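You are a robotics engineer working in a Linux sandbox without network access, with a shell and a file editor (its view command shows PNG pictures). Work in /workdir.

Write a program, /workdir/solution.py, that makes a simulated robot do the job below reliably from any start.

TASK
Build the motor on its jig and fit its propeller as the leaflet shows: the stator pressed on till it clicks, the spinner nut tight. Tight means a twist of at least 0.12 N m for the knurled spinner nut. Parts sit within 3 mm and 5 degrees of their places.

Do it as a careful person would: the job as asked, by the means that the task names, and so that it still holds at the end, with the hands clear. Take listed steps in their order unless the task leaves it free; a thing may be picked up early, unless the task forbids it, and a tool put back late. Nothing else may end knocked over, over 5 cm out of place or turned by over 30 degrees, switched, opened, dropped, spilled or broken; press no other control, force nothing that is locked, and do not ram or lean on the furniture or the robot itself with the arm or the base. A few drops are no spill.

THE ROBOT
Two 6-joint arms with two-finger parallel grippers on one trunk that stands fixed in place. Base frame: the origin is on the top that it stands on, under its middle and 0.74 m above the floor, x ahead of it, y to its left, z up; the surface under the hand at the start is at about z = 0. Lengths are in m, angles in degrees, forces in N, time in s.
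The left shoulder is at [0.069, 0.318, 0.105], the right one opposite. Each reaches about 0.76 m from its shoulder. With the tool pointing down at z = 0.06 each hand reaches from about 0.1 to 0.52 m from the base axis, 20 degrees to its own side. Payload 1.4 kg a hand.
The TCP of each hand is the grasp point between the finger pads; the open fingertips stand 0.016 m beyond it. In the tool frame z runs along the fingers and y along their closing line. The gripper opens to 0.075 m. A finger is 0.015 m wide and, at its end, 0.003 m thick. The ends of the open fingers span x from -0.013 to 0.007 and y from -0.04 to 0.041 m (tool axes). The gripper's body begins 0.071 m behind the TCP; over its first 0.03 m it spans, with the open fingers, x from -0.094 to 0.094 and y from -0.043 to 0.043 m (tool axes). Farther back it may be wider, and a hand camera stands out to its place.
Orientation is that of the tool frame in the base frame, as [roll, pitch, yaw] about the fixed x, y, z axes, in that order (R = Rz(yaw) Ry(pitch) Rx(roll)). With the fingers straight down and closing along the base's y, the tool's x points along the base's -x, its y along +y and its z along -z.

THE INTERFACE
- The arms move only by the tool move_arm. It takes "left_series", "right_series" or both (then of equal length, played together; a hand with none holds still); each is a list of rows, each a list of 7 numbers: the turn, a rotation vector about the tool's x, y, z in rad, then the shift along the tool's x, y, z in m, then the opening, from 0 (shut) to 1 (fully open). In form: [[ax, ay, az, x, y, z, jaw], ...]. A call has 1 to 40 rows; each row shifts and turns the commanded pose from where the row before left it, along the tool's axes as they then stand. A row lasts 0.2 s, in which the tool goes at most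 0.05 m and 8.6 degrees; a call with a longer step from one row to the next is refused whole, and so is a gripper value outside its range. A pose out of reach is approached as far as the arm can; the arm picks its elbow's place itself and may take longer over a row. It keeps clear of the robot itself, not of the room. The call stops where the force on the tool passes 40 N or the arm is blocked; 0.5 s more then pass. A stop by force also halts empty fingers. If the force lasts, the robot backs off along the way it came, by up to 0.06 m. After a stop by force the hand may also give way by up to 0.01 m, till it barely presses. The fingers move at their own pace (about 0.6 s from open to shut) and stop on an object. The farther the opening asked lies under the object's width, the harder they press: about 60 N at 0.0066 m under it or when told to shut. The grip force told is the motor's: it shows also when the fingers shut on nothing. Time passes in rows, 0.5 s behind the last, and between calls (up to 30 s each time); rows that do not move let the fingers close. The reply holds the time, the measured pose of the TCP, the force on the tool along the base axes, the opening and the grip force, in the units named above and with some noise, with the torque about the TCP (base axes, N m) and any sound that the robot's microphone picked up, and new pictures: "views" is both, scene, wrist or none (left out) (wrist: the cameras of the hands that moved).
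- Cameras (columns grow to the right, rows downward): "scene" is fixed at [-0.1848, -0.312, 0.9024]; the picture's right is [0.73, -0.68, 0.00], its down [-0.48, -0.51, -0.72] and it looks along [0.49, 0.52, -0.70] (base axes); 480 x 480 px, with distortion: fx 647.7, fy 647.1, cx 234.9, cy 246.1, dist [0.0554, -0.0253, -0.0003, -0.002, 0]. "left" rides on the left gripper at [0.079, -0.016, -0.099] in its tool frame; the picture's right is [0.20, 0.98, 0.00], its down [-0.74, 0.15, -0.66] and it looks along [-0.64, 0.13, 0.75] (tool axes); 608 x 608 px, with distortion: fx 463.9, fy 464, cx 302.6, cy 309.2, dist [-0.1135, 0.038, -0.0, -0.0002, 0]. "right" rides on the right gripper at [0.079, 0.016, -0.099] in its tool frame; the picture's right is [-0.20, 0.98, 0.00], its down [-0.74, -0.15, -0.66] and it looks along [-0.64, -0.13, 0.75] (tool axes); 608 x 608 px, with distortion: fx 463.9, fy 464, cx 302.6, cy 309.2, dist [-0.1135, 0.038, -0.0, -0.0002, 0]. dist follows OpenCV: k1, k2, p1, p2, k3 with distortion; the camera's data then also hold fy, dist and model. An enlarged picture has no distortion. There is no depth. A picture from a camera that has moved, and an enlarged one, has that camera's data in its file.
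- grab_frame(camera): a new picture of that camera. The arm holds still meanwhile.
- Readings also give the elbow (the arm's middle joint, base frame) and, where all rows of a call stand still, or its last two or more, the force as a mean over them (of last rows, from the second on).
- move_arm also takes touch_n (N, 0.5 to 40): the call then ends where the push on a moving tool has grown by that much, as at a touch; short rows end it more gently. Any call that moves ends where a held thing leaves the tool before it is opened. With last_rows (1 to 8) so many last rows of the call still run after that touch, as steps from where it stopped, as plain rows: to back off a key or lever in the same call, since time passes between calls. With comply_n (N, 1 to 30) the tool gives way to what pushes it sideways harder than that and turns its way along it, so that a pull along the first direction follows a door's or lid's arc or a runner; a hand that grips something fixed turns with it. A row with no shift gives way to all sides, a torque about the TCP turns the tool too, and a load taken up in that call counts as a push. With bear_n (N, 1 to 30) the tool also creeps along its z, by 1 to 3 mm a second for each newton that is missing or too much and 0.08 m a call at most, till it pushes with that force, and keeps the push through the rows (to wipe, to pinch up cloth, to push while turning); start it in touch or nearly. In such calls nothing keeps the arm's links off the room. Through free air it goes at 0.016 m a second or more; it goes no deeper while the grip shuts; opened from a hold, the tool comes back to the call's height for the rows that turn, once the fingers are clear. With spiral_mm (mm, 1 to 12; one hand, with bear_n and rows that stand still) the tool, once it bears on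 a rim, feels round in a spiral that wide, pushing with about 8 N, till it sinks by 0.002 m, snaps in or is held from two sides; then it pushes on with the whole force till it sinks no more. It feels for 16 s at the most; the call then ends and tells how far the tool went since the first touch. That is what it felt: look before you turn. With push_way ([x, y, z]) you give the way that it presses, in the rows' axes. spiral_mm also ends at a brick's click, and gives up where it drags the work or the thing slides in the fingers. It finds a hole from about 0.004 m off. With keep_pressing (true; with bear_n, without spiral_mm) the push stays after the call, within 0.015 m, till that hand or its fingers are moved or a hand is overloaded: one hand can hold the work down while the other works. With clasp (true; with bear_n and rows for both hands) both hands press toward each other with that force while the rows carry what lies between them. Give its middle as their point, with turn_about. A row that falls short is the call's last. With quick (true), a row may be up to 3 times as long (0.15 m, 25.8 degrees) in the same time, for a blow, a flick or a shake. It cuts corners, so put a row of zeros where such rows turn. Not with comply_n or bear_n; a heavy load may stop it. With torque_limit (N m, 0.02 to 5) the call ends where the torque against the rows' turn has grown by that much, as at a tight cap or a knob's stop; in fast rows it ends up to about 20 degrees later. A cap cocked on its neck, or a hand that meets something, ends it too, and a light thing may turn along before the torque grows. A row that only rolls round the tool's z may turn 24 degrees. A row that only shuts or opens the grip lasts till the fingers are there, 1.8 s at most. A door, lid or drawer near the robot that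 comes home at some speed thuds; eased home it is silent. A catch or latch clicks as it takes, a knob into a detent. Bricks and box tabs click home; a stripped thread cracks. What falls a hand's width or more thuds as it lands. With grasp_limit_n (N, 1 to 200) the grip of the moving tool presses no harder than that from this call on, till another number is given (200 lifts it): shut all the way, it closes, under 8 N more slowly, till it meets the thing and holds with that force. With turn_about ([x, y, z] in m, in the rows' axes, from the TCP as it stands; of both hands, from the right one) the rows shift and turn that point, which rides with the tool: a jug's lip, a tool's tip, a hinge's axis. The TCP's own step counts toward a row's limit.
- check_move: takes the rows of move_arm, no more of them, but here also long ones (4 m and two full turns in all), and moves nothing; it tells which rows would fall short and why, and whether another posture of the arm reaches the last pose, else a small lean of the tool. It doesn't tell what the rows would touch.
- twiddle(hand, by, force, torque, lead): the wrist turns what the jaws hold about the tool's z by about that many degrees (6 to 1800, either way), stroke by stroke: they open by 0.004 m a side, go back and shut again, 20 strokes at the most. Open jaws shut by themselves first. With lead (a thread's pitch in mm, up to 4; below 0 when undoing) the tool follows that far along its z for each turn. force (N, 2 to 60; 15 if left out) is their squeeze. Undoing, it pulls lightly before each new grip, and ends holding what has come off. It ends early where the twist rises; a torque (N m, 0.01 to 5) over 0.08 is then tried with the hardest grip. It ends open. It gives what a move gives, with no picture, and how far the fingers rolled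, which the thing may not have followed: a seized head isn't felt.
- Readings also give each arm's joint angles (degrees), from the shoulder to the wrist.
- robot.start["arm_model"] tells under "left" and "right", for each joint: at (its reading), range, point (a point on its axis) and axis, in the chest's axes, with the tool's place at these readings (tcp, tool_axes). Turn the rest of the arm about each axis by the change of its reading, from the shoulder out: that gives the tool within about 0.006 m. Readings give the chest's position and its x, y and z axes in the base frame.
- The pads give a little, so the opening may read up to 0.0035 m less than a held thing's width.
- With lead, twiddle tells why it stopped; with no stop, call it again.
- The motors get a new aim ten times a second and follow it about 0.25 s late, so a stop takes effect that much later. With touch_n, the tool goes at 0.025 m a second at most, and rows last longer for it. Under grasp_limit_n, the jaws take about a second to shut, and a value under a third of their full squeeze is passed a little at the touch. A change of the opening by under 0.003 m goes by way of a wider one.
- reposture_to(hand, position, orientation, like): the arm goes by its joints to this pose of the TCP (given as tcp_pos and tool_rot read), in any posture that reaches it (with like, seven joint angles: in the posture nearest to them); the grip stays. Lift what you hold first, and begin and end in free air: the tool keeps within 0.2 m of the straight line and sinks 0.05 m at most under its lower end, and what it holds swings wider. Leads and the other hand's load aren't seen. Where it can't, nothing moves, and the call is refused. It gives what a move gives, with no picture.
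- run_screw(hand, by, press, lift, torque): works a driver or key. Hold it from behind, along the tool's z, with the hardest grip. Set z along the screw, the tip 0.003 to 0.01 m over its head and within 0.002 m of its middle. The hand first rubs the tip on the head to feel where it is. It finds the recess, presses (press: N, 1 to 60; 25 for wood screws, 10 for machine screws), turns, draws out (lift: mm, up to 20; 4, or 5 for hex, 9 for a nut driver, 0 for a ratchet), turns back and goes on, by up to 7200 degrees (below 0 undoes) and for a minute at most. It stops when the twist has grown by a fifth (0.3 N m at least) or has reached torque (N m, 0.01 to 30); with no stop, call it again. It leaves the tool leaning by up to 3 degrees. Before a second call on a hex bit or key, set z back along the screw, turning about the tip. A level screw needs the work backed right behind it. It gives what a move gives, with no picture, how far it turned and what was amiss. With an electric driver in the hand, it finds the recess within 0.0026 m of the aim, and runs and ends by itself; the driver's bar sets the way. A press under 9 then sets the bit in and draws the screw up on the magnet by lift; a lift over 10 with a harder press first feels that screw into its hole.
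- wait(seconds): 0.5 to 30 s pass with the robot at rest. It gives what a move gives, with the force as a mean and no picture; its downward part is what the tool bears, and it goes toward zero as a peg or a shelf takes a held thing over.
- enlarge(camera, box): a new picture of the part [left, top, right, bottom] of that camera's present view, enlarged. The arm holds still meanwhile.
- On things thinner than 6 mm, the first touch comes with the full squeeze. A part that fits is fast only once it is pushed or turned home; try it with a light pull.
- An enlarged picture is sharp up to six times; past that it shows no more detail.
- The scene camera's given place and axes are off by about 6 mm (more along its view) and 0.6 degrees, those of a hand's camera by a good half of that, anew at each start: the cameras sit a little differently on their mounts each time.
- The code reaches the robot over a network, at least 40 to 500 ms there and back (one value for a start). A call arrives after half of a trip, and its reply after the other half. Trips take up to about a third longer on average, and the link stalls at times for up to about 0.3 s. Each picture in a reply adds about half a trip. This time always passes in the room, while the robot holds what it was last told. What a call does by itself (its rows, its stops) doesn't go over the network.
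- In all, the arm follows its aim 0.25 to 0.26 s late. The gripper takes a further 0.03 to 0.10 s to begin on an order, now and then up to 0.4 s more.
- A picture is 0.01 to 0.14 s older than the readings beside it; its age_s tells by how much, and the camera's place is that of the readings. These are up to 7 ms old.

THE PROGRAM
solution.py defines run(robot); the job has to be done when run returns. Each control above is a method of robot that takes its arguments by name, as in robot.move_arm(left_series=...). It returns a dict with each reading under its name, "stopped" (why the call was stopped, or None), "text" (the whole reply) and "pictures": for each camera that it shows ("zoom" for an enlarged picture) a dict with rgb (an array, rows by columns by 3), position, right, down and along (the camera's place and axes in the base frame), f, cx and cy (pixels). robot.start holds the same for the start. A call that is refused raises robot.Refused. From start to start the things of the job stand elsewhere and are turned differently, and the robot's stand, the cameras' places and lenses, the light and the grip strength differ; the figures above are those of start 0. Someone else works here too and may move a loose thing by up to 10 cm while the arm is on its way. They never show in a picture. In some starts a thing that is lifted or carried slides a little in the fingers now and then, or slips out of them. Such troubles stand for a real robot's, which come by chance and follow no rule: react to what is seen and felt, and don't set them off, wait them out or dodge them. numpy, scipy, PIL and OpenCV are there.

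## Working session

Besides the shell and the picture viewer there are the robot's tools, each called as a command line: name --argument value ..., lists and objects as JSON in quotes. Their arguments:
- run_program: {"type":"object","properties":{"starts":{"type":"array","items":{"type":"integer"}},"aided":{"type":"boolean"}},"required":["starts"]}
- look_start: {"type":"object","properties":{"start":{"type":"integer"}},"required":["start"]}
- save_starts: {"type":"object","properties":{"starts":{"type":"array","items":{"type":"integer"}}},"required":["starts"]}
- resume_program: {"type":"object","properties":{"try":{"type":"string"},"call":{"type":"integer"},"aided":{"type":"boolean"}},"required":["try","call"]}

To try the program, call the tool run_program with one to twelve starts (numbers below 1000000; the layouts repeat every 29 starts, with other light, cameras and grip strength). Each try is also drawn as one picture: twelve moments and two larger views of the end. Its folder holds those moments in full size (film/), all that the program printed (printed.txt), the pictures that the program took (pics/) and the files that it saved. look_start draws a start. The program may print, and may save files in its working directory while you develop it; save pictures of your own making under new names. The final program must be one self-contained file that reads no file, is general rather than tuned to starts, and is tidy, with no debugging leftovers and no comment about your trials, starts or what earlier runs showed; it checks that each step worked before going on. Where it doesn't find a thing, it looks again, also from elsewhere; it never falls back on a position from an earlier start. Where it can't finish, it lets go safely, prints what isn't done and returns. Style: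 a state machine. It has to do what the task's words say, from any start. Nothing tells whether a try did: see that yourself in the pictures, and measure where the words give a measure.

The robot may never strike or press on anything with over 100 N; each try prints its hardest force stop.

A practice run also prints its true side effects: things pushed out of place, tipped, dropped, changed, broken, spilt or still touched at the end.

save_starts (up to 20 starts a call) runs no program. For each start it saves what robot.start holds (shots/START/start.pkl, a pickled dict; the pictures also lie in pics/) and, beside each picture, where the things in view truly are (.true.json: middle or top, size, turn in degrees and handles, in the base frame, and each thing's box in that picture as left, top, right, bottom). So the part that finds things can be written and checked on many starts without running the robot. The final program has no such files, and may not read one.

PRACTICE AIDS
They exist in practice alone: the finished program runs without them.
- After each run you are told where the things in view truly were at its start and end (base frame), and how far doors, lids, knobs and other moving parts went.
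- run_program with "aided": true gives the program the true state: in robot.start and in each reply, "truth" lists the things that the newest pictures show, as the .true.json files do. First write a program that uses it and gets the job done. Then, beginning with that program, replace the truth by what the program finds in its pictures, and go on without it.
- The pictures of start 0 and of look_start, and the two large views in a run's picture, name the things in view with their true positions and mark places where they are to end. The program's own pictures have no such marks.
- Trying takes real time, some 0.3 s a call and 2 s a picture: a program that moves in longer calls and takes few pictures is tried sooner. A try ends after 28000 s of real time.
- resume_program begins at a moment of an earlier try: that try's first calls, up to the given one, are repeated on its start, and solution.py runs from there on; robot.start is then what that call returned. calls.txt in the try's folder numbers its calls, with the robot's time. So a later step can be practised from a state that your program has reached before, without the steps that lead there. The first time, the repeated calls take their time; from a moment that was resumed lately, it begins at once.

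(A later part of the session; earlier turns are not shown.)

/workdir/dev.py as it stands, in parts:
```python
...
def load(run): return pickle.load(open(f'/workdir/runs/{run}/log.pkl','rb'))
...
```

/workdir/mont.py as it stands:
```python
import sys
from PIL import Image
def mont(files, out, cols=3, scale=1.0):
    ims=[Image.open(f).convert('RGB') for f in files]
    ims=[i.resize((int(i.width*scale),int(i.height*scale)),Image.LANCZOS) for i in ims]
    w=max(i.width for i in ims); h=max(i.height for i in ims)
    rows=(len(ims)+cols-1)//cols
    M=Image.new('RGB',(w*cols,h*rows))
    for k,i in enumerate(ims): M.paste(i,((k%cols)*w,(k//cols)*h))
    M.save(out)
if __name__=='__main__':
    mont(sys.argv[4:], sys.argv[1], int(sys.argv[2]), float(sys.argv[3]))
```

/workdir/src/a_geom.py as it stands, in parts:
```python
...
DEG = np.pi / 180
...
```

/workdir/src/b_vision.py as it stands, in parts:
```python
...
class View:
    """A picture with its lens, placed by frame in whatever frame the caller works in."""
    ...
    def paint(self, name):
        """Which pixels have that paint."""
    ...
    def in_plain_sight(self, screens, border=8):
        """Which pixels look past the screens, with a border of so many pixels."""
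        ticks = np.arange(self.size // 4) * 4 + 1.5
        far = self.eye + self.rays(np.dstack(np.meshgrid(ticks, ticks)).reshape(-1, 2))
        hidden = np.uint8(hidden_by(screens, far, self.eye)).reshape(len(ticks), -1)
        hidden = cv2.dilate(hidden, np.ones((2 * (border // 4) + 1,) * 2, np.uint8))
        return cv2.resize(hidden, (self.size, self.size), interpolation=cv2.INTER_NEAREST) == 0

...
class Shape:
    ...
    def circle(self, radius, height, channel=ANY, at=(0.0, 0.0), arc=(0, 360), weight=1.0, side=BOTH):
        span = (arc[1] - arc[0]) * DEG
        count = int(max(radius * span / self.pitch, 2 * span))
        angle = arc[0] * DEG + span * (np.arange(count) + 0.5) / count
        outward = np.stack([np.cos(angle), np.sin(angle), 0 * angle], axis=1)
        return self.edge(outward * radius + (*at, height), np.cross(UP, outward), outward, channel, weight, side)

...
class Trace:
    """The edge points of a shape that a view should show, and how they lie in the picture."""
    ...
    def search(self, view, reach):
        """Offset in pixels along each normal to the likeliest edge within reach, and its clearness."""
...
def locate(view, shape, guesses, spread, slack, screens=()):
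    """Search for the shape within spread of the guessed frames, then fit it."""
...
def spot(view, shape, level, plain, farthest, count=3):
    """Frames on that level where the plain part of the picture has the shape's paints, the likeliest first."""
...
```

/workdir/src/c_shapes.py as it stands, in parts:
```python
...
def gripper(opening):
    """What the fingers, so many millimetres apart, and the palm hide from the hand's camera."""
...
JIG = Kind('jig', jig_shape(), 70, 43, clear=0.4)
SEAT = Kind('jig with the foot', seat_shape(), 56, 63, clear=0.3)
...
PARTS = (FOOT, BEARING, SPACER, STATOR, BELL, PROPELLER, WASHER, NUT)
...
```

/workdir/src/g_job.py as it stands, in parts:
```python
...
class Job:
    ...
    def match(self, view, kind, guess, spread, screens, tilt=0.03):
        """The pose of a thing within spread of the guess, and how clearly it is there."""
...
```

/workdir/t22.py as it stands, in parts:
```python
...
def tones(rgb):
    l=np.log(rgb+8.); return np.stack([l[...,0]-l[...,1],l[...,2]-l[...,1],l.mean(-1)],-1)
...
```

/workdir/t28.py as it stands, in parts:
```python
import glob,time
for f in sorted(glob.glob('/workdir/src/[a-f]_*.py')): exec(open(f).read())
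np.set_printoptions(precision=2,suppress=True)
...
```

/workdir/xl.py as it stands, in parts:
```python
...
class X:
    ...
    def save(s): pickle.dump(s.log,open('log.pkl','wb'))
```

```bash
cd /workdir; cut -c1-210 runs/023_start1/out.txt | head -30; grep -e '==' -e 'grasp by' -e TROUB runs/023_start4/out.txt | sed -n 20,60p | cut -c1-150; for s in 4 5 8 13 14; do echo "--- $s"; grep -e UNDO -e 'nut turned' -e TROUB -e 'END' runs/023_start$s/out.txt | grep -v RELAY | tail -n 16 | cut -c1-120; done
```

```text
   0.0 == WAKE motor foot
   7.5    route left 0 stops to [319.6 254.2 292.3] crowd 0.0 slack 2.8
  10.8    route right 0 stops to [ 307.7 -390.2  292.3] crowd 0.0 slack 2.8
  16.0 == SCOUT motor foot
  16.0    route left 0 stops to [182.1   6.9 324.4] crowd 0.0 slack 2.9
  21.6    #1 about left [ 60. -10.   0.  76.  82.  90. 112.] leaflet True jig[ 269 -118]0.47
  21.6 == SCOUT motor foot
  21.6    route left 0 stops to [244.8  61.5 254.4] crowd 0.0 slack 2.8
  30.4    #2 about left [  60.  -10.    0.   88.   82.   90. -112.] leaflet True jig[ 269 -118]0.47
  30.4 == SCOUT motor foot
  30.4 == GAUGE motor foot
  30.4    route left 0 stops to [177.6 -69.8 219. ] crowd 0.0 slack 3.7
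  38.4    #3 about left [66. 11.  0. 73. 76. 91. 83.] leaflet True 
  38.4    #4 jig [ 267.7 -129.9    6. ] tilt [ 0.6 -0.3] yaw -0.1 sup 0.1 moved [ -1.2 -11.7   6.5]
  38.4    #5 jig [ 285.3 -138.     9. ] tilt [0.7 0.4] yaw 7.5 sup 0.32 moved [ 16.4 -19.8   9.5]
  38.4 !! TROUBLE GAUGE the jig is not to be seen where it should be
  38.4 == RECOVER motor foot
  45.1 == GAUGE motor foot
  45.1    route left 0 stops to [177.6 -69.8 219. ] crowd 0.0 slack 9.3
  47.2    #6 about left [66. 11.  0. 73. 76. 91. 83.] leaflet True 
  47.2    #7 jig [ 277.6 -131.5   -7.7] tilt [-1.4 -0.9] yaw 0.1 sup 0.11 moved [  8.7 -13.3  -7.1]
  47.2    #8 jig [ 283.8 -133.7    6.9] tilt [-1.9  2.6] yaw 2.8 sup 0.31 moved [ 14.9 -15.5   7.5]
  47.2 !! TROUBLE GAUGE the jig is not to be seen where it should be
  47.2 == RECOVER motor foot
  54.2 == GAUGE motor foot
  54.2    route left 0 stops to [177.6 -69.8 219. ] crowd 0.0 slack 8.0
  56.4    #9 about left [66. 11.  0. 74. 75. 91. 83.] leaflet True 
  56.4    #10 jig [ 282.  -132.1  -14.7] tilt [0.6 1. ] yaw 2.9 sup 0.17 moved [ 13.1 -13.9 -14.1]
  56.4    #11 jig [ 281.8 -133.8    8.1] tilt [-1.6  2. ] yaw 2.7 sup 0.32 moved [ 12.9 -15.6   8.7]
  56.4 !! TROUBLE GAUGE the jig is not to be seen where it should be
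 111.9 == FIND motor foot
 111.9 == INSPECT motor foot
 111.9    grasp by right direct True roll -10 lean 15 strip 
 117.1    grasp by right direct True roll 0 lean 15 strip 
 117.1 == GRASP motor foot
 134.8 == FIT motor foot
 155.8 == CHECK motor foot
 157.8 == FIND bearing
 157.8 == INSPECT bearing
 157.8    grasp by left direct False roll 116 lean -6 strip 1.53474085700577
 166.8    grasp by left direct False roll -63 lean 0 strip 1.5427810510126365
 166.8 == GRASP bearing
 180.7 == RELAY bearing
 197.0 == INSPECT bearing
 197.0    grasp by left direct False roll 0 lean 0 strip None
 200.0    grasp by left direct False roll 0 lean 0 strip None
 200.0 == GRASP bearing
 212.3 == RELAY bearing
 226.7 == INSPECT bearing
 226.7    grasp by left direct False roll 0 lean 0 strip None
 229.7    grasp by left direct False roll 0 lean 0 strip None
 229.7 == GRASP bearing
 241.6 == RELAY bearing
 256.0 == INSPECT bearing
 256.0    grasp by left direct False roll 0 lean 0 strip None
 259.2    grasp by left direct False roll 0 lean 0 strip None
 259.2 == GRASP bearing
 271.3 == RELAY bearing
 287.0 == INSPECT bearing
 287.0    grasp by left direct False roll 0 lean 0 strip None
 289.9    grasp by left direct False roll 0 lean 0 strip None
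 289.9 == GRASP bearing
 301.8 == RELAY bearing
 316.5 !! TROUBLE RELAY the bearing cannot be taken so that it can be fitted
 316.5 == RECOVER bearing
 319.9 == FIND bearing
 319.9 == INSPECT bearing
 319.9    grasp by left direct False roll 0 lean 0 strip None
 324.2    grasp by left direct False roll 0 lean 0 strip None
 324.2 == GRASP bearing
 337.3 == RELAY bearing
--- 4
2081.5    nut turned 138.4 False total 1872
2102.3    nut turned 68.3 False total 1872
2154.0    nut turned 68.9 False total 1872
2174.6    nut turned 69.0 False total 1872
2195.6    nut turned 68.8 False total 1872
2218.0    nut turned 69.3 False total 1872
2242.5    nut turned 68.9 False total 1872
2261.2    nut turned 48.6 True total 1872
2261.2 !! TROUBLE TIGHTEN the nut does not come tight
2274.2 !! TROUBLE BRACE the jig with the foot is not to be seen where it should be
2283.7 !! TROUBLE BRACE there is no room to turn the nut
2290.2 !! TROUBLE BRACE there is no room to turn the nut
2296.4 !! TROUBLE BRACE there is no room to turn the nut
2302.7 !! TROUBLE BRACE there is no room to turn the nut
2309.2 !! TROUBLE BRACE there is no room to turn the nut
2321.7 END cpu 263
--- 5
1919.5    nut turned 199.9 False total 1829
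1956.8    nut turned 79.5 False total 2108
1989.4    nut turned 200.1 False total 2108
2018.4    nut turned 78.7 False total 2388
2050.9    nut turned 41.0 False total 2388
2112.1    nut turned 68.6 False total 2388
2139.2    nut turned 68.9 False total 2388
2174.7    nut turned 64.3 True total 2388
2189.7    nut turned 0.6 True total 2388
2196.8    UNDO 0.08 True 1.3
2203.8    UNDO 0.12 True 0.9
2212.8    UNDO 0.16 False 15.5
2246.2    nut turned 8.2 True total 2388
2262.6    nut turned 15.3 True total 2388
2301.6    nut turned 20.4 False total 2388
2316.9 END cpu 193
--- 8
1736.8    nut turned 79.4 False total 1877
1798.3    nut turned 68.3 False total 1877
1825.2    nut turned 69.0 False total 1877
1851.7    nut turned 68.8 False total 1877
1876.2    nut turned 69.6 False total 1877
1905.0    nut turned 68.2 False total 1877
1928.4    nut turned 68.1 False total 1877
1928.4 !! TROUBLE TIGHTEN the nut does not come tight
1961.9    nut turned 129.9 False total 1877
1985.3    nut turned 101.1 False total 1877
2007.6    nut turned 98.7 False total 1877
2050.2    nut turned 4.0 True total 1877
2062.2    nut turned 9.3 True total 1877
2064.2 !! TROUBLE ALIGN the right arm was stopped: stopped in row 1 (right hand): the held thing left the tool; the comm
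2105.7    nut turned 139.1 False total 1877
2120.0 END cpu 229
--- 13
 994.9    nut turned 79.1 False total 1851
1022.6    nut turned 199.4 False total 1851
1046.7    nut turned 79.3 False total 2130
1073.9    nut turned 199.9 False total 2130
1098.8    nut turned 79.2 False total 2409
1132.5    nut turned 43.8 False total 2409
1152.5    nut turned 32.4 False total 2409
1214.1    nut turned 69.0 False total 2409
1241.3    nut turned 68.8 False total 2409
1270.6    nut turned 27.6 True total 2409
1284.3    nut turned 1.9 True total 2409
1293.8    UNDO 0.08 False 14.3
1314.3    nut turned 28.3 True total 2409
1330.8    nut turned 3.4 True total 2409
1362.7    nut turned 43.6 False total 2409
1376.1 END cpu 125
--- 14
2155.5    nut turned 79.6 False total 2155
2183.6    nut turned 199.6 False total 2155
2207.1    nut turned 79.3 False total 2434
2241.1    nut turned 99.0 False total 2434
2265.9    nut turned 32.0 False total 2434
2324.1    nut turned 68.9 False total 2434
2349.4    nut turned 45.2 True total 2434
2378.8    nut turned 55.3 True total 2434
2400.4    nut turned 68.9 False total 2434
2425.5    nut turned 29.0 True total 2434
2437.7    nut turned 3.7 True total 2434
2448.2    UNDO 0.08 False 14.7
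2465.7    nut turned 18.4 True total 2434
2477.0    nut turned 3.0 True total 2434
2508.8    nut turned 6.6 False total 2434
2521.5 END cpu 275
```

```bash
cd /workdir && for s in 13 5; do echo "--- $s"; t=$(grep '== RUN_DOWN' runs/023_start$s/out.txt | head -1 | awk '{print $1}'); awk -v t=$t '$1>=t' runs/023_start$s/out.txt | grep -e 'rotor bell' -e blades -e 'nut turned' -e UNDO -e reply -e '==' -e TROUB -e 'spinner nut \[' | awk '/spinner nut \[/{z=$0; next} /nut turned/{split(z,a,"tilt"); print $0, "   ", a[1]; next} {print}' | sed -e 's/[a-z]* joints allow a turn about the tool.s z of: [^]]*]//' -e 's/; the commanded pose is now the measured one//' -e 's/moved.*//' | cut -c1-170; done
```

```text
--- 13
 753.4    #253 rotor bell [337.9  86.3  36.8] tilt [-0.1  0.1] yaw 28.6 sup 0.69 
 753.4 == RUN_DOWN spinner nut
 779.6    nut turned 199.5 False total 175      767.2    #258 spinner nut [336.   86.8  91.1] 
 803.0    nut turned 199.4 False total 374      790.6    #259 spinner nut [336.4  86.5  90.9] 
 830.9    nut turned 199.6 False total 574      818.7    #260 spinner nut [336.3  86.9  91.1] 
 851.2    nut turned 200.0 False total 773      838.8    #261 spinner nut [337.2  87.8  90.6] 
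 871.3    nut turned 199.7 False total 973      858.9    #262 spinner nut [337.3  88.3  90.2] 
 890.6    nut turned 199.7 False total 1173      878.1    #263 spinner nut [337.4  88.   90.4] 
 911.0    nut turned 200.0 False total 1373      898.5    #264 spinner nut [337.6  87.6  91. ] 
 918.2    #266 rotor bell [338.2  86.2  36.6] tilt [-0.1  0.1] yaw 38.8 sup 0.81 
 918.2    blades [337.2  87.4  74.5] [-0.2  0.8] 55.0
 943.1    nut turned 79.0 False total 1573      933.9    #269 spinner nut [336.8  86.8  89.5] 
 947.1    #271 rotor bell [338.5  85.7  36.8] tilt [0.2 0.7] yaw 54.6 sup 0.66 
 947.1    blades [338.6  86.5  73.5] [-0.3  1. ] 10.3
 971.0    nut turned 199.7 False total 1573      958.5    #274 spinner nut [337.5  87.9  89.1] 
 971.0 == RUN_DOWN spinner nut
 976.9    #276 rotor bell [338.6  86.2  36.7] tilt [-0.1  0.5] yaw 75.6 sup 0.6 
 976.9    blades [338.2  86.   73.3] [-1.2  2.9] 92.0
 994.9    nut turned 79.1 False total 1851      985.8    #279 spinner nut [336.4  86.9  89.8] 
 998.9    #281 rotor bell [338.6  86.1  37.2] tilt [-0.1  0.3] yaw 45.7 sup 0.72 
 998.9    blades [337.1  87.5  76. ] [0.7 1. ] 61.4
1022.6    nut turned 199.4 False total 1851     1009.9    #284 spinner nut [337.5  88.1  88.5] 
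1022.6 == RUN_DOWN spinner nut
1028.2    #286 rotor bell [338.5  86.3  37.3] tilt [-0.1  0.7] yaw 42.4 sup 0.65 
1028.2    blades [337.8  87.6  74.7] [0.3 0.5] -2.1
1046.7    nut turned 79.3 False total 2130     1037.3    #289 spinner nut [336.3  86.6  89.3] 
1050.6    #291 rotor bell [338.5  85.8  37.4] tilt [0.4 1.1] yaw 12.7 sup 0.67 
1050.6    blades [339.7  86.4  72.3] [-2.   0.3] -30.7
1073.9    nut turned 199.9 False total 2130     1061.2    #294 spinner nut [337.8  88.7  88.3] 
1073.9 == RUN_DOWN spinner nut
1079.6    #296 rotor bell [339.4  86.   36.5] tilt [-0.5  0.1] yaw 19.0 sup 0.6 
1079.6    blades [339.1  86.2  73.2] [-1.5  3.2] 94.8
1098.8    nut turned 79.2 False total 2409     1089.5    #299 spinner nut [336.7  86.5  88.3] 
1102.8    #301 rotor bell [338.6  86.3  36.9] tilt [-0.4  0.1] yaw -7.0 sup 0.75 
1102.8    blades [336.6  87.3  76.1] [0.5 2.2] 68.2
1102.8 == BRACE spinner nut
1108.3    #303 rotor bell [338.5  86.   37.1] tilt [-0.3  0.2] yaw -7.1 sup 0.8 
1108.3    blades [336.4  87.2  76.5] [0.3 1.9] 68.1
1132.5    nut turned 43.8 False total 2409     1123.7    #307 spinner nut [336.4  86.   88.4] 
1136.1    #309 rotor bell [339.2  85.6  37.7] tilt [-0.3  0.2] yaw -17.4 sup 0.79 
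1136.1    blades [337.4  86.8  76.4] [0.  1.2] 57.6
1152.5    nut turned 32.4 False total 2409     1144.6    #312 spinner nut [336.6  86.3  88.2] 
1155.8    #314 rotor bell [338.4  86.7  37.1] tilt [-0.1  0.1] yaw -22.7 sup 0.81 
1155.8    blades [336.7  87.5  75.9] [0.2 1. ] 52.2
1170.4    #316 rotor bell [336.   87.3  41. ] tilt [0.7 0.2] yaw -25.6 sup 0.65 
1176.2    #318 rotor bell [334.   88.3  40.5] tilt [0.6 0.5] yaw -25.0 sup 0.72 
1183.1    reply right  F [-12.5  -9.7   4.4] T [0.12, -0.01, -0.07] roll -48.9
1183.1 == TIGHTEN spinner nut
1212.0    reply left  F [ 1.6 -3.7  5.8] T [0.05, -0.05, 0.09] roll -32.9
1214.1    nut turned 69.0 False total 2409     1200.3    #321 spinner nut [336.9  85.5  88.5] 
1238.9    reply left  F [ 1.5 -3.   4.5] T [0.08, -0.08, 0.04] roll -32.2
1241.3    nut turned 68.8 False total 2409     1224.3    #323 spinner nut [334.6  85.1  88.5] 
1268.2    reply left  | stopped in row 18 (left hand): the torque grew by the amount asked F [ 0.  -0.2 -0.2] T [-0.01, 0.07, 0.05] roll 4.8
1270.6    nut turned 27.6 True total 2409     1257.3    #326 spinner nut [338.5  83.6  88.2] 
1281.8    reply left  | stopped in row 3 (left hand): the torque grew by the amount asked F [ 0.8 -0.8  0.7] T [0.0, 0.0, 0.04] roll 27.0
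1284.3    nut turned 1.9 True total 2409     1276.3    #328 spinner nut [339.5  84.7  89.6] 
1284.3    #329 rotor bell [324.5  76.8  40.8] tilt [ 0.1 -1. ] yaw -22.8 sup 0.28 
1292.7    reply left  F [ 2.3 -1.5  1.6] T [0.0, 0.0, 0.03] roll 40.0
1293.8    UNDO 0.08 False 14.3
1293.8    #330 rotor bell [319.8  76.6  40.1] tilt [-0.4 -0.7] yaw -22.6 sup 0.21 
1295.7 == TIGHTEN spinner nut
1311.9    reply left  | stopped in row 17 (left hand): the torque grew by the amount asked F [0.  0.7 1.2] T [-0.03, -0.04, -0.01] roll 4.3
1314.3    nut turned 28.3 True total 2409     1301.6    #333 spinner nut [340.8  85.7  88.7] 
1328.5    reply left  | stopped in row 4 (left hand): the torque grew by the amount asked F [ 0.   0.4 -0.3] T [0.02, 0.0, 0.0] roll 25.9
1330.8    nut turned 3.4 True total 2409     1322.6    #334 spinner nut [339.7  84.4  88.6] 
1330.8    #335 rotor bell [317.3  73.5  40. ] tilt [ 1.5 -1.4] yaw 3.7 sup 0.26 
1330.8 == ALIGN spinner nut
1345.9    #337 rotor bell [338.1  84.6  37.1] tilt [-0.3  0.2] yaw -8.8 sup 0.65 
1345.9    blades [336.5  85.3  74.1] [-3.   0.4] 0.2
1362.7    nut turned 43.6 False total 2409     1354.7    #340 spinner nut [337.2  86.3  87. ] 
1366.5    #342 rotor bell [338.8  85.8  37. ] tilt [-0.4  1. ] yaw 8.2 sup 0.65 
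1366.5    blades [337.   87.3  74.6] [-0.4  0.8] -42.6
1366.5 == FINISH spinner nut
--- 5
1593.4    #335 rotor bell [336.5  50.6  36.1] tilt [-0.4  0.2] yaw 118.3 sup 0.53 
1593.4 == RUN_DOWN spinner nut
1623.7    nut turned 199.6 False total 155     1609.5    #340 spinner nut [334.   49.9  91.5] 
1645.5    nut turned 199.4 False total 354     1630.7    #341 spinner nut [335.4  50.8  91.6] 
1676.2    nut turned 199.2 False total 554     1661.9    #342 spinner nut [334.8  50.5  90.6] 
1702.0    nut turned 199.4 False total 753     1687.4    #343 spinner nut [334.6  50.3  90.8] 
1726.5    nut turned 199.3 False total 952     1711.9    #344 spinner nut [334.8  50.5  90.4] 
1752.1    nut turned 199.5 False total 1151     1737.6    #345 spinner nut [335.3  50.3  90.5] 
1782.2    nut turned 199.4 False total 1351     1768.0    #346 spinner nut [335.   49.9  89.7] 
1788.9    #348 rotor bell [336.8  49.6  36.4] tilt [-0.1  0.3] yaw 130.7 sup 0.61 
1788.9    blades [335.9  50.1  73.2] [-1.2  1.7] 123.9
1812.4    nut turned 79.1 False total 1550     1800.6    #351 spinner nut [335.6  50.9  89.6] 
1817.2    #353 rotor bell [337.5  50.   35.9] tilt [-0.2  0.6] yaw 106.8 sup 0.66 
1817.2    blades [337.4  49.9  71.3] [-1.3  3. ] 100.3
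1846.3    nut turned 199.6 False total 1550     1831.8    #356 spinner nut [335.2  51.   89.2] 
1846.3 == RUN_DOWN spinner nut
1854.5    #358 rotor bell [337.8  50.1  35.8] tilt [-0.4 -0.1] yaw 114.1 sup 0.62 
1854.5    blades [335.4  50.8  73.5] [-2.1  0.8] 166.5
1886.3    nut turned 79.5 False total 1829     1874.9    #361 spinner nut [334.8  49.3  89.3] 
1891.0    #363 rotor bell [337.1  50.1  36.3] tilt [0.4 1.2] yaw 137.1 sup 0.63 
1891.0    blades [337.8  50.8  71.1] [-2.2  1.6] 130.9
1919.5    nut turned 199.9 False total 1829     1904.5    #366 spinner nut [334.8  50.7  89.1] 
1919.5 == RUN_DOWN spinner nut
1925.7    #368 rotor bell [337.1  49.7  36.3] tilt [-0.   0.1] yaw 164.9 sup 0.65 
1925.7    blades [335.8  50.7  74. ] [-0.1  0.2] 37.6
1956.8    nut turned 79.5 False total 2108     1945.7    #372 spinner nut [334.4  48.9  89. ] 
1961.8    #374 rotor bell [336.7  50.   36.5] tilt [0.3 0.6] yaw -165.4 sup 0.64 
1961.8    blades [335.4  52.   74.6] [-1.6  0.1] 7.8
1989.4    nut turned 200.1 False total 2108     1974.9    #377 spinner nut [336.3  51.8  88.7] 
1989.4 == RUN_DOWN spinner nut
1995.8    #379 rotor bell [337.6  50.2  36.4] tilt [-0.2  0.1] yaw -156.5 sup 0.62 
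1995.8    blades [336.7  50.2  73.2] [-0.4  2.4] 76.2
2018.4    nut turned 78.7 False total 2388     2007.6    #382 spinner nut [334.6  49.8  88.5] 
2023.1    #384 rotor bell [336.4  50.7  35.8] tilt [0.2 0.2] yaw -169.1 sup 0.74 
2023.1    blades [334.7  52.   74.8] [0.5 1. ] 63.2
2023.1 == BRACE spinner nut
2030.1    #386 rotor bell [336.6  49.5  35.9] tilt [0.1 0.4] yaw -169.2 sup 0.78 
2030.1    blades [334.7  51.   74.8] [0.3 1.2] 63.1
2050.9    nut turned 41.0 False total 2388     2040.9    #389 spinner nut [335.2  50.3  88.6] 
2054.8    #391 rotor bell [336.8  49.9  36.5] tilt [-0.   0.2] yaw 163.2 sup 0.7 
2054.8    blades [335.4  50.7  74.6] [0.  0.4] 35.8
2067.8    #393 rotor bell [335.2  53.9  37.9] tilt [0.6 0.1] yaw 163.6 sup 0.66 
2074.0    #395 rotor bell [339.2  55.3  37.5] tilt [ 0.6 -0.2] yaw 164.5 sup 0.7 
2082.2    reply right  F [-13.2  -8.    4.1] T [0.14, 0.0, 0.0] roll -51.8
2082.2 == TIGHTEN spinner nut
2109.5    reply left  F [ 1.4 -2.8  6.1] T [0.01, -0.09, 0.05] roll -30.7
2112.1    nut turned 68.6 False total 2388     2096.1    #398 spinner nut [334.8  49.5  88.6] 
2135.8    reply left  F [-2.1  1.7  1.5] T [0.01, -0.1, 0.1] roll -30.8
2139.2    nut turned 68.9 False total 2388     2122.9    #399 spinner nut [335.   50.   88.2] 
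2171.4    reply left  | stopped in row 36 (left hand): the torque grew by the amount asked F [ 0.1 -0.3 -0.8] T [0.07, -0.08, 0.07] roll -26.7
2174.7    nut turned 64.3 True total 2388     2153.4    #400 spinner nut [334.9  49.2  88.1] 
2186.5    reply left  | stopped in row 3 (left hand): the torque grew by the amount asked F [ 0.3 -0.1 -0.3] T [-0.02, 0.0, 0.1] roll 32.2
2189.7    nut turned 0.6 True total 2388     2180.1    #401 spinner nut [335.7  51.3  88.5] 
2189.7    #402 rotor bell [337.   50.9  38.4] tilt [-1.   0.5] yaw 163.3 sup 0.61 
2195.3    reply left  | stopped in row 4 (left hand): the torque grew by the amount asked F [0.2 0.  0.1] T [0.01, 0.0, 0.0] roll 33.6
2196.8    UNDO 0.08 True 1.3
2196.8    #403 rotor bell [335.9  49.9  38.5] tilt [-0.3 -0. ] yaw 176.5 sup 0.61 
2202.2    reply left  | stopped in row 3 (left hand): the torque grew by the amount asked F [1.2 0.5 0.8] T [0.07, 0.02, -0.04] roll 34.5
2203.8    UNDO 0.12 True 0.9
2203.8    #404 rotor bell [337.3  56.6  33.3] tilt [0.7 0.7] yaw 163.3 sup 0.44 
2211.3    reply left  F [ 2.8 -2.   0.7] T [-0.02, -0.01, -0.04] roll 49.2
2212.8    UNDO 0.16 False 15.5
2212.8    #405 rotor bell [331.4  54.6  38.2] tilt [1.3 0.7] yaw 149.9 sup 0.26 
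2215.1 == TIGHTEN spinner nut
2243.4    reply left  | stopped in row 7 (left hand): the torque grew by the amount asked F [ 0.5  0.  -0.4] T [-0.05, 0.03, 0.04] roll -20.6
2246.2    nut turned 8.2 True total 2388     2235.0    #409 spinner nut [336.9  48.8  93.2] 
2259.7    reply left  | stopped in row 11 (left hand): the torque grew by the amount asked F [-0.6  1.   1.1] T [-0.05, 0.02, 0.03] roll -26.6
2262.6    nut turned 15.3 True total 2388     2251.2    #410 spinner nut [338.1  51.4  93.8] 
2262.6    #411 rotor bell [336.9  51.5  31.6] tilt [1.9 1.9] yaw 163.1 sup 0.54 
2262.6 == ALIGN spinner nut
2279.3    #413 rotor bell [336.3  49.4  36.2] tilt [-0.   0.1] yaw 151.4 sup 0.72 
2279.3    blades [333.9  50.6  74.8] [-0.3  2.2] 22.4
2301.6    nut turned 20.4 False total 2388     2290.4    #416 spinner nut [333.4  47.9  87.7] 
2305.5    #418 rotor bell [336.   48.8  35.8] tilt [-0.1  0.2] yaw 131.1 sup 0.67 
2305.5    blades [334.7  49.7  72.7] [-2.4  0.6] 3.1
2305.5 == FINISH spinner nut
```

```bash
cd /workdir/runs && python3 ../mont.py ../v/m.png 4 0.6 023_start1/s001.jpg 023_start1/s002.jpg 023_start1/s003.jpg 023_start1/s005.jpg; for s in 4 13 14 8 5; do echo "--- $s"; grep -B7 TROUB 023_start$s/out.txt | grep -v route | awk -v RS='--\n' '!/TROUBLE RELAY/ && !/no room/ && !/come tight/' | cut -c1-175; done
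```

```text
--- 4
  99.6    #16 about right [65. 33.  0. 61. 79. 89. -0.] leaflet True wash[377 109]0.80 stat[ 159 -208]0.57 bell[469 -67]0.75 nut[ 339 -161]0.74 bear[367 136]0.68 bear[367 247]
  99.6    #17 motor foot [247.   77.5   1.3] tilt [-0.3 -0.5] yaw 21.7 sup 0.85 moved [-0.1 -0.2  0.6]
  99.6    grasp by right direct True roll 0 lean 3 strip 
  99.6 == GRASP motor foot
 103.3    #18 motor foot [251.9  73.3   7.8] tilt [-0.3 -0.5] yaw 21.9 sup 0.01 moved [ 4.8 -4.3  6.5]
 103.3    #19 motor foot [260.9 100.1  -9.6] tilt [-0.1 -0.6] yaw 57.3 sup 0.03 moved [ 13.8  22.6 -10.9]
 103.3 !! TROUBLE GRASP the motor foot is not to be seen where it should be

--- 13
 202.2 == GRASP bearing
 208.7    #45 bearing [512.2 212.6  13.7] tilt [-0.3 -0.5] yaw -0.0 sup 0.99 moved [ 0.2  1.3 -1.5]
 210.9    #46 bearing [512.1 211.7  14.2] tilt [-0.3 -0.2] yaw -0.0 sup 0.98 moved [-0.1 -0.8  0.5]
 213.2    #47 bearing [512.2 211.6  14. ] tilt [-0.4 -0.3] yaw -0.0 sup 0.98 moved [ 0.1 -0.2 -0.2]
 215.4    closed [ 1.1 -0.1 20.7] w 17.7 51.1
 221.4    #48 bearing [511.3 210.4  14. ] tilt [-0.2 -0.4] yaw -0.0 sup 0.98 moved [-0.8 -1.2 -0. ]
 223.8 !! TROUBLE GRASP the fingers did not close on the bearing

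 229.8    grasp by left direct True roll 55 lean 3 strip -2.374358638625703
 229.8 == GRASP bearing
 233.5    #51 bearing [511.1 211.2  13.1] tilt [-0.2 -0.5] yaw -0.0 sup 0.99 moved [-0.8 -0.7 -1.7]
 235.7    #52 bearing [511.  210.4  14. ] tilt [-0.2 -0.5] yaw -0.0 sup 0.98 moved [-0.2 -0.9  0.8]
 245.4    #53 bearing [511.8 209.7  14.6] tilt [-0.3 -0.3] yaw -0.0 sup 0.98 moved [ 0.8 -0.6  0.7]
 254.4    #54 bearing [511.1 209.7  14.2] tilt [-0.3 -0.3] yaw -0.0 sup 0.98 moved [-0.7 -0.  -0.5]
 256.9 !! TROUBLE GRASP the fingers did not close on the bearing

--- 14
 924.9    #209 about left [ 80.  14.   0.  91.  76.  90. -18.] leaflet True prop[ 392 -329]0.58 nut[ 341 -204]0.65 stat[ 421 -135]0.71 wash[372 111]0.88 bell[189 -55]0.78 bear
 924.9    #210 bearing [122.1  -2.5   4.1] tilt [-0.8  0.9] yaw 0.0 sup 0.92 moved [ 0.1 -1.1 -1.8]
 924.9    grasp by left direct False roll -20 lean 3 strip None
 924.9 == GRASP bearing
 928.4    #211 bearing [115.1  -6.2  -3. ] tilt [-12.  -27.2] yaw -4.1 sup 0.04 moved [-7.  -3.7 -7.1]
 928.4    #212 bearing [108.5  -7.2   5.2] tilt [16.7 25.7] yaw -3.7 sup 0.07 moved [-13.6  -4.7   1.1]
 928.4 !! TROUBLE GRASP the bearing is not to be seen where it should be

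--- 8
1294.0    #342 jig with the foot [ 335.9 -146.7   -0.2] tilt [0.1 0.2] yaw 1.3 sup 0.83 moved [ 0.1  0.1 -0.3]
1294.0    #343 rotor bell [ 336.4 -146.7   36.3] tilt [-0.1 -0.1] yaw -0.8 sup 0.78 moved [-0.1  0.  -0. ]
1294.0 REL propeller [-0.1  0.1 89.5] [-0.5 -0.8] yaw 27.8 hold [ 1.3 -0.3 16.2] [-1.4  0.3] lag [1.8 2.4 4.7] F [2.9, 0.3, 5.1]
1299.0    #344 propeller [ 336.6 -146.9   88.9] tilt [-0.5 -0.6] yaw 119.1 sup 0.88 moved [-0. -0.  0.]
1299.0    #345 jig with the foot [ 336.  -147.    -0.1] tilt [0.1 0.2] yaw 1.3 sup 0.82 moved [ 0.1 -0.2  0.1]
1299.0    #346 rotor bell [ 336.5 -147.    36.4] tilt [-0.1 -0.1] yaw -0.9 sup 0.78 moved [ 0.  0. -0.]
1299.0 REL propeller [ 0.2  0.2 89.5] [-0.6 -0.8] yaw 27.8 hold [ 1.3 -0.3 16.2] [-1.4  0.3] lag [2.2 2.3 5.1] F [2.2, 1.7, 3.7]
1299.0 !! TROUBLE FIT the propeller does not slip on

1373.5    #375 red washer [374.4  12.3  14.5] tilt [-0.6 -0.6] yaw -0.0 sup 0.96 moved [-1.7 -1.3  2.9]
1373.5    grasp by right direct True roll 49 lean 6 strip 1.638932077252464
1373.5 == GRASP red washer
1379.3    #376 red washer [374.   11.8  15. ] tilt [ 0.  -0.7] yaw -0.0 sup 0.95 moved [-0.4 -0.5  0.5]
1381.3    #377 red washer [372.8  12.6  15.6] tilt [-0.1 -0.7] yaw -0.0 sup 0.92 moved [-1.2  0.9  0.6]
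1383.5    #378 red washer [372.9  12.6  15.2] tilt [-0.1 -0.8] yaw -0.0 sup 0.91 moved [ 0.1  0.  -0.4]
1385.8 !! TROUBLE GRASP the fingers did not close on the red washer

2050.2    nut turned 4.0 True total 1877
2053.3    #491 spinner nut [ 336.  -146.8   87.9] tilt [-1.3 -1.5] yaw 1.5 sup 0.9 moved [-0.   0.1  0.1]
2055.6    closed [ 1.5 -0.3 23.8] w 20.7 51.8
2059.9    reply right right joints allow a turn about the tool's z of: [170.0, -70.0] | stopped in row 8 (right hand): the torque grew by the amount asked; the commanded pose 
2062.2    nut turned 9.3 True total 1877
2062.2    #492 rotor bell [ 336.7 -152.1   36.1] tilt [0.4 0.7] yaw -49.1 sup 0.48 moved [ 0.6 -6.5  0.1]
2064.2    reply right right joints allow a turn about the tool's z of: [170.0, -70.0] | stopped in row 1 (right hand): the held thing left the tool; the commanded pose is now 
2064.2 !! TROUBLE ALIGN the right arm was stopped: stopped in row 1 (right hand): the held thing left the tool; the commanded pose is now the measured one

--- 5
```

View /workdir/v/m.png

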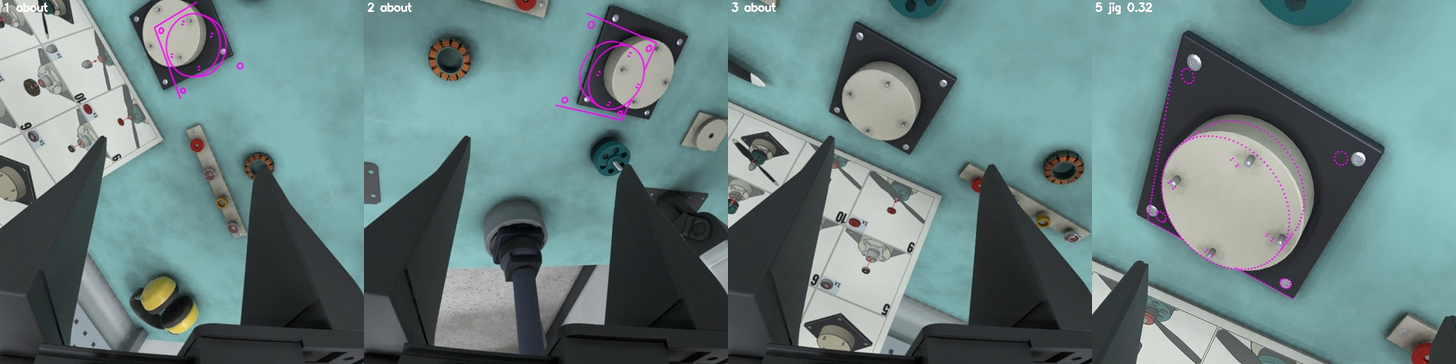

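```bash
cd /workdir && ls runs/023_start1/pics | head -30 | tr '\n' ' '; cat > dv.py <<'E'
import pickle, sys, time, json, glob
from PIL import Image
for f in sorted(glob.glob('/workdir/src/[a-f]_*.py')): exec(open(f).read())
np.set_printoptions(precision=2, suppress=True, linewidth=200)
def mm(v): return np.round(np.asarray(v)*1e3,1)
def ax(F): return np.round(F[:2,2]/DEG,1)
def sheet(ims,out,cols,scale=1.0):
    ims=[Image.fromarray(i).resize((int(608*scale),int(608*scale*i.shape[0]/i.shape[1])),Image.LANCZOS) for i in ims]
    w=ims[0].width; h=max(i.height for i in ims); M=Image.new('RGB',(w*cols,h*((len(ims)+cols-1)//cols)))
    for k,i in enumerate(ims): M.paste(i,((k%cols)*w,(k//cols)*h))
    M.save(out)
def draw(view,items,screens=(),text='',gain=1.0):
    im=np.clip(view.rgb*gain,0,255).astype(np.uint8)
    for k,(shape,frame) in enumerate(items):
        for p in Trace(view,shape,frame,screens).pixels: cv2.circle(im,tuple(int(round(c*16)) for c in p),14,[(255,0,255),(0,255,0),(0,200,255),(255,255,0)][k%4],-1,cv2.LINE_AA,4)
    cv2.putText(im,text,(5,18),0,0.6,(255,255,255),2); return im
def snapview(f):
    d=pickle.load(open(f,'rb'))
    return View(dict(rgb=d['rgb'],f=d['focal'][0],fy=d['focal'][1],cx=d['centre'][0]+.5,cy=d['centre'][1]+.5,dist=d['dist']),d['frame']),d
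def picview(f,frame=None):
    j=json.load(open(f.replace('.png','.json'))); j['rgb']=np.array(Image.open(f).convert('RGB')); return View(j,frame)
KINDS={k.name:k for k in (JIG,SEAT)+PARTS}
E
cat > t30.py <<'E'
exec(open('dv.py').read())
z,d=snapview('runs/023_start1/s005.pkl')
fs=sorted(glob.glob('runs/023_start1/pics/*left.png')); print(fs[:6])
v=picview(fs[4],z.frame); scr=[(gripper(75),d['tools'][0][0])]
ims=[]
for p in ('cream','black','mat'):
    im=v.rgb.copy(); im[v.paint(p)]=(255,0,255); ims.append(im)
plain=v.in_plain_sight(scr)
G=spot(v,JIG.outline,0,plain,.62); print([mm(g[:3,3]) for g in G])
level=np.log(v.smooth+8); tones=np.dstack([level[...,0]-level[...,1],level[...,2]-level[...,1],level.mean(2)])
mat=tones[100,100]; print(mat,tones[170,250]-mat,tones[80,230]-mat, tones[140,350]-mat)
for g in G:
    f,s,sh=locate(v,JIG.shape,[g],0.012,(.008,.008,.003,.02,.02,.08),scr); print(mm(f[:3,3]),ax(f),s,sh)
    f,s,sh=locate(v,JIG.shape,[g],0.012,(.008,.008,.03,.08,.08,.08),scr); print(mm(f[:3,3]),ax(f),s,sh)
ims.append(draw(v,[(JIG.shape,g) for g in G],scr))
sheet(ims,'v/m.png',4,.6)
E
python3 t30.py
```

```text
000_left.json 000_left.png 000_right.json 000_right.png 000_scene.json 000_scene.png 001_left.json 001_left.png 002_right.json 002_right.png 011_zoom.json 011_zoom.png 012_zoom.json 012_zoom.png 017_zoom.json 017_zoom.png 018_zoom.json 018_zoom.png 022_left.json 022_left.png 026_left.json 026_left.png 030_left.json 030_left.png 031_zoom.json 031_zoom.png 032_zoom.json 032_zoom.png 039_left.json 039_left.png ['runs/023_start1/pics/000_left.png', 'runs/023_start1/pics/001_left.png', 'runs/023_start1/pics/022_left.png', 'runs/023_start1/pics/026_left.png', 'runs/023_start1/pics/030_left.png', 'runs/023_start1/pics/039_left.png']
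[array([ 292.1, -144.6,    0. ])]
[-0.3   0.    4.82] [ 0.3  -0.08  0.1 ] [ 0.27  0.08 -1.03] [ 0.25  0.04 -1.  ]
[ 295.4 -144.9    1.2] [-0.1  0.7] 0.3174147768976628 1.0
[ 272.6 -134.6   23.3] [-0.3  6. ] 0.9011842546642983 1.0
```

View /workdir/v/m.png

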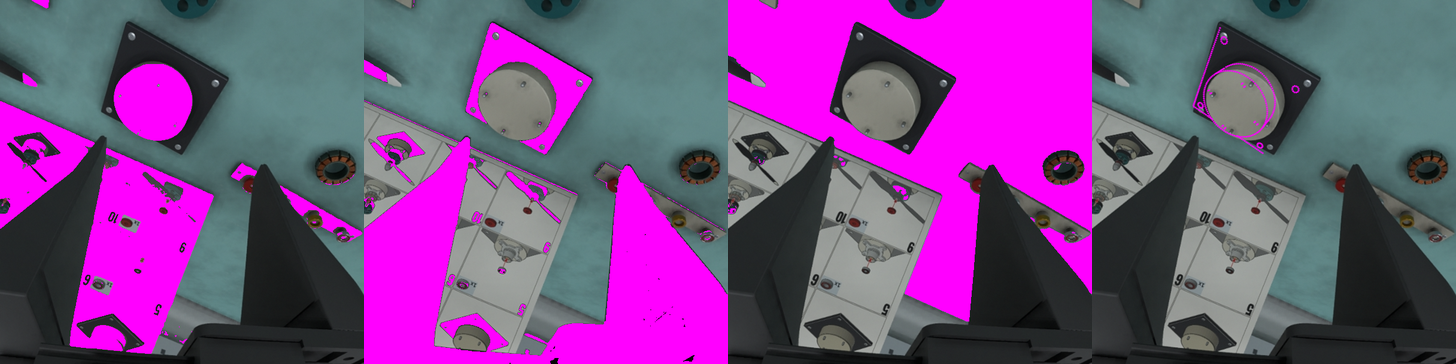

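```bash
cd /workdir && cat > t31.py <<'E'
import re,sys,glob,collections,numpy as np
T=dict(bearing=18.5,spacer=19.7,washer=17.2,nut=21.8,foot=31.8,stator=19.3,bell=32.8,propeller=19.3)
R=collections.defaultdict(list); dur=collections.defaultdict(list)
for f in sorted(glob.glob(f'runs/{sys.argv[1]}_*/out.txt')):
    k=None; last=None; pos=None; side=None
    for l in open(f):
        m=re.match(r'\s*([\d.]+) == (\w+) (.*)',l)
        if m:
            if last: dur[last[1]].append(float(m[1])-last[0])
            last=(float(m[1]),m[2]); k=m[3].split()[-1]
        m=re.search(r'closed \[([^\]]*)\]',l)
        if m: R[k].append(float(m[1].split()[2])-T[k])
for k,v in R.items(): print(k,len(v),np.round([np.mean(v),np.std(v)],2),np.round(np.percentile(v,[0,10,50,90,100]),1))
for k,v in dur.items(): print(k,len(v),round(np.mean(v),1),round(np.sum(v)))
E
python3 t31.py 023; grep -A200 '== FIT propeller' runs/023_start8/out.txt | grep -e REL -e '==' | head -24 | cut -c1-170; for s in 4 5 8 13 14; do grep -e REL -e '== FIT' runs/023_start$s/out.txt | grep -v RELAY | awk '/== FIT/{if(n)printf "%s:%d ",k,n; k=$NF; n=0; next}{n++}END{print k":"n}'; done; grep -h offsets runs/023*/out.txt
```

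```text
foot 6 [2.45 1.2 ] [0.  1.2 2.6 3.5 3.9]
bearing 63 [0.09 0.88] [-3.8 -0.7  0.2  0.9  2.2]
spacer 30 [0.13 0.94] [-3.7 -0.5  0.2  0.7  2.3]
stator 5 [0.36 0.85] [-1.1 -0.7  0.8  1.1  1.2]
bell 5 [1.74 1.07] [-0.1  0.6  1.8  2.8  3.2]
propeller 14 [0.83 0.81] [-0.3 -0.2  0.8  2.   2.2]
washer 22 [0.06 0.51] [-1.3 -0.5  0.1  0.8  0.8]
nut 122 [0.73 1.04] [-1.8 -0.6  0.7  2.   3.4]
WAKE 6 14.0 84
SCOUT 18 3.3 59
GAUGE 12 18.8 225
RECOVER 72 4.3 310
SURVEY 32 8.5 274
FIND 111 0.4 48
INSPECT 158 5.5 876
GRASP 156 15.7 2447
FIT 46 31.7 1458
CHECK 45 2.6 117
RUN_DOWN 16 102.7 1643
BRACE 12 35.5 426
TIGHTEN 9 92.2 830
ALIGN 4 37.7 151
RELAY 106 16.5 1750
1227.9 == FIT propeller
1234.8 REL propeller [ -0.6  -0.4 105.6] [-0.   0.2] yaw 27.8 hold [ 1.3 -0.4 16.2] [-1.5  0.6] lag [-0.4 -0.1 -0.5] F [0.0, -0.4, -1.7]
1240.4 REL propeller [-0.1  1.3 97.3] [-0.2 -0.4] yaw 27.9 hold [ 1.3 -0.4 16.2] [-1.5  0.5] lag [-0.2  0.8  1.3] F [1.4, 1.1, -0.1]
1245.7 REL propeller [-0.7  0.4 89.5] [-0.6 -0.6] yaw 27.9 hold [ 1.2 -0.4 16.3] [-1.4  0.5] lag [-0.9  0.8  6.3] F [2.7, 2.5, 7.0]
1250.5 REL propeller [-0.5  0.1 89.6] [-0.6 -0.6] yaw 27.9 hold [ 1.3 -0.4 16.2] [-1.5  0.5] lag [-1.1  0.8  4.9] F [3.1, 1.6, 6.7]
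1255.3 REL propeller [-0.3  0.1 89.6] [-0.5 -0.7] yaw 27.8 hold [ 1.3 -0.3 16.2] [-1.5  0.4] lag [-1.2  0.9  5.2] F [1.0, 1.4, 4.6]
1260.2 REL propeller [ 1.1  0.6 87.2] [-0.8 -0.8] yaw 27.8 hold [ 1.2 -0.4 16.3] [-1.4  0.4] lag [-0.4  1.4  2.9] F [-0.6, -0.3, 0.0]
1265.0 REL propeller [ 1.1  0.4 88. ] [-0.7 -0.8] yaw 27.8 hold [ 1.3 -0.4 16.2] [-1.5  0.4] lag [0.2 1.8 3.7] F [-0.3, 0.8, 0.3]
1269.8 REL propeller [-0.  -0.3 89.6] [-0.5 -0.7] yaw 27.8 hold [ 1.3 -0.3 16.2] [-1.5  0.4] lag [-0.1  1.4  4.9] F [1.1, 0.1, 3.9]
1274.7 REL propeller [ 1.2  0.2 87.5] [-0.7 -0.8] yaw 27.9 hold [ 1.3 -0.4 16.2] [-1.4  0.4] lag [1.1 1.4 2.9] F [0.5, 0.7, 0.9]
1279.5 REL propeller [ 1.1  0.3 87.1] [-0.7 -0.9] yaw 27.8 hold [ 1.3 -0.3 16.2] [-1.4  0.3] lag [1.6 1.9 2.6] F [0.4, 1.3, 1.4]
1284.3 REL propeller [-0.1 -0.3 89.6] [-0.5 -0.6] yaw 27.8 hold [ 1.3 -0.3 16.2] [-1.4  0.4] lag [1.3 2.  5.1] F [1.8, 0.4, 4.5]
1289.1 REL propeller [ 1.   0.7 87. ] [-0.8 -0.9] yaw 27.8 hold [ 1.3 -0.4 16.2] [-1.4  0.3] lag [2.2 2.5 2.8] F [0.6, 1.5, -0.4]
1294.0 REL propeller [-0.1  0.1 89.5] [-0.5 -0.8] yaw 27.8 hold [ 1.3 -0.3 16.2] [-1.4  0.3] lag [1.8 2.4 4.7] F [2.9, 0.3, 5.1]
1299.0 REL propeller [ 0.2  0.2 89.5] [-0.6 -0.8] yaw 27.8 hold [ 1.3 -0.3 16.2] [-1.4  0.3] lag [2.2 2.3 5.1] F [2.2, 1.7, 3.7]
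1299.0 == RECOVER propeller
1303.4 == RELAY propeller
1318.5 == INSPECT propeller
1323.8 == GRASP propeller
1342.8 == FIT propeller
1348.6 REL propeller [ -0.2  -0.  109.5] [-1.1 -0. ] yaw 27.8 hold [ 2.7 -0.3 17.9] [-2.  -0.1] lag [1.6 0.8 0.8] F [-1.6, -0.7, -0.6]
1354.3 REL propeller [-0.7  0.1 93.5] [0.1 0.6] yaw 27.3 hold [ 2.7 -0.3 17.9] [-2. -0.] lag [-0.2 -1.1 -2. ] F [0.6, 0.5, 1.0]
1358.9 REL propeller [ 1.1  0.5 85.1] [-0.1  0.3] yaw 27.4 hold [ 2.7 -0.3 17.9] [-2.  -0.1] lag [ 0.4 -0.9 -1.3] F [0.3, 0.8, 1.1]
1362.8 REL propeller [ 0.6  0.4 70.6] [ 0.2 -0.5] yaw 27.4 hold [ 3.2 -0.  17.3] [-2.2 -0.9] lag [ 0.6 -0.8  1.6] F [0.3, 1.4, 2.8]
foot:4 bearing:3 spacer:3 bearing:4 stator:5 bell:4 propeller:5 washer:7 nut:4
foot:7 bearing:4 spacer:3 bearing:4 stator:5 bell:4 propeller:4 washer:4 nut:4
foot:5 bearing:3 spacer:3 bearing:3 stator:8 bell:4 propeller:14 propeller:4 washer:4 nut:4
foot:6 bearing:3 spacer:3 bearing:3 stator:9 bell:4 propeller:13 washer:5 nut:4
foot:11 bearing:4 spacer:3 bearing:3 stator:5 bell:4 propeller:15 washer:4 nut:4
  63.2    offsets [ 0.31  2.34 -3.11  2.5   1.54 -1.95] [ 1.22  0.85 -1.38  0.29 -2.34 -3.42] [336.6  85.   -0.3] [0.  0.1]
  58.2    offsets [-0.98  0.63  0.28 -0.64 -0.35  0.7 ] [ 0.12  1.88 -1.72  0.74 -1.87 -3.41] [329.  -52.7  -0.1] [-0.  0.]
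  60.2    offsets [-0.45 -0.89  0.91 -0.83  0.57 -1.05] [-1.19  0.97 -2.83  2.13 -0.53  0.38] [329.1 -50.6  -0.3] [0.1 0.1]
  71.5    offsets [ 0.78  3.15 -1.76 -0.49 -0.78  0.14] [ 0.74  0.25  0.13 -1.75 -1.44  0.65] [334.9  48.9   0.1] [0. 0.]
  64.6    offsets [ 1.08 -0.07 -3.37  0.77 -1.01  0.21] [ 0.48 -1.78  1.56 -3.12  0.66  1.39] [ 335.7 -146.9    0.1] [-0.  0.]
```

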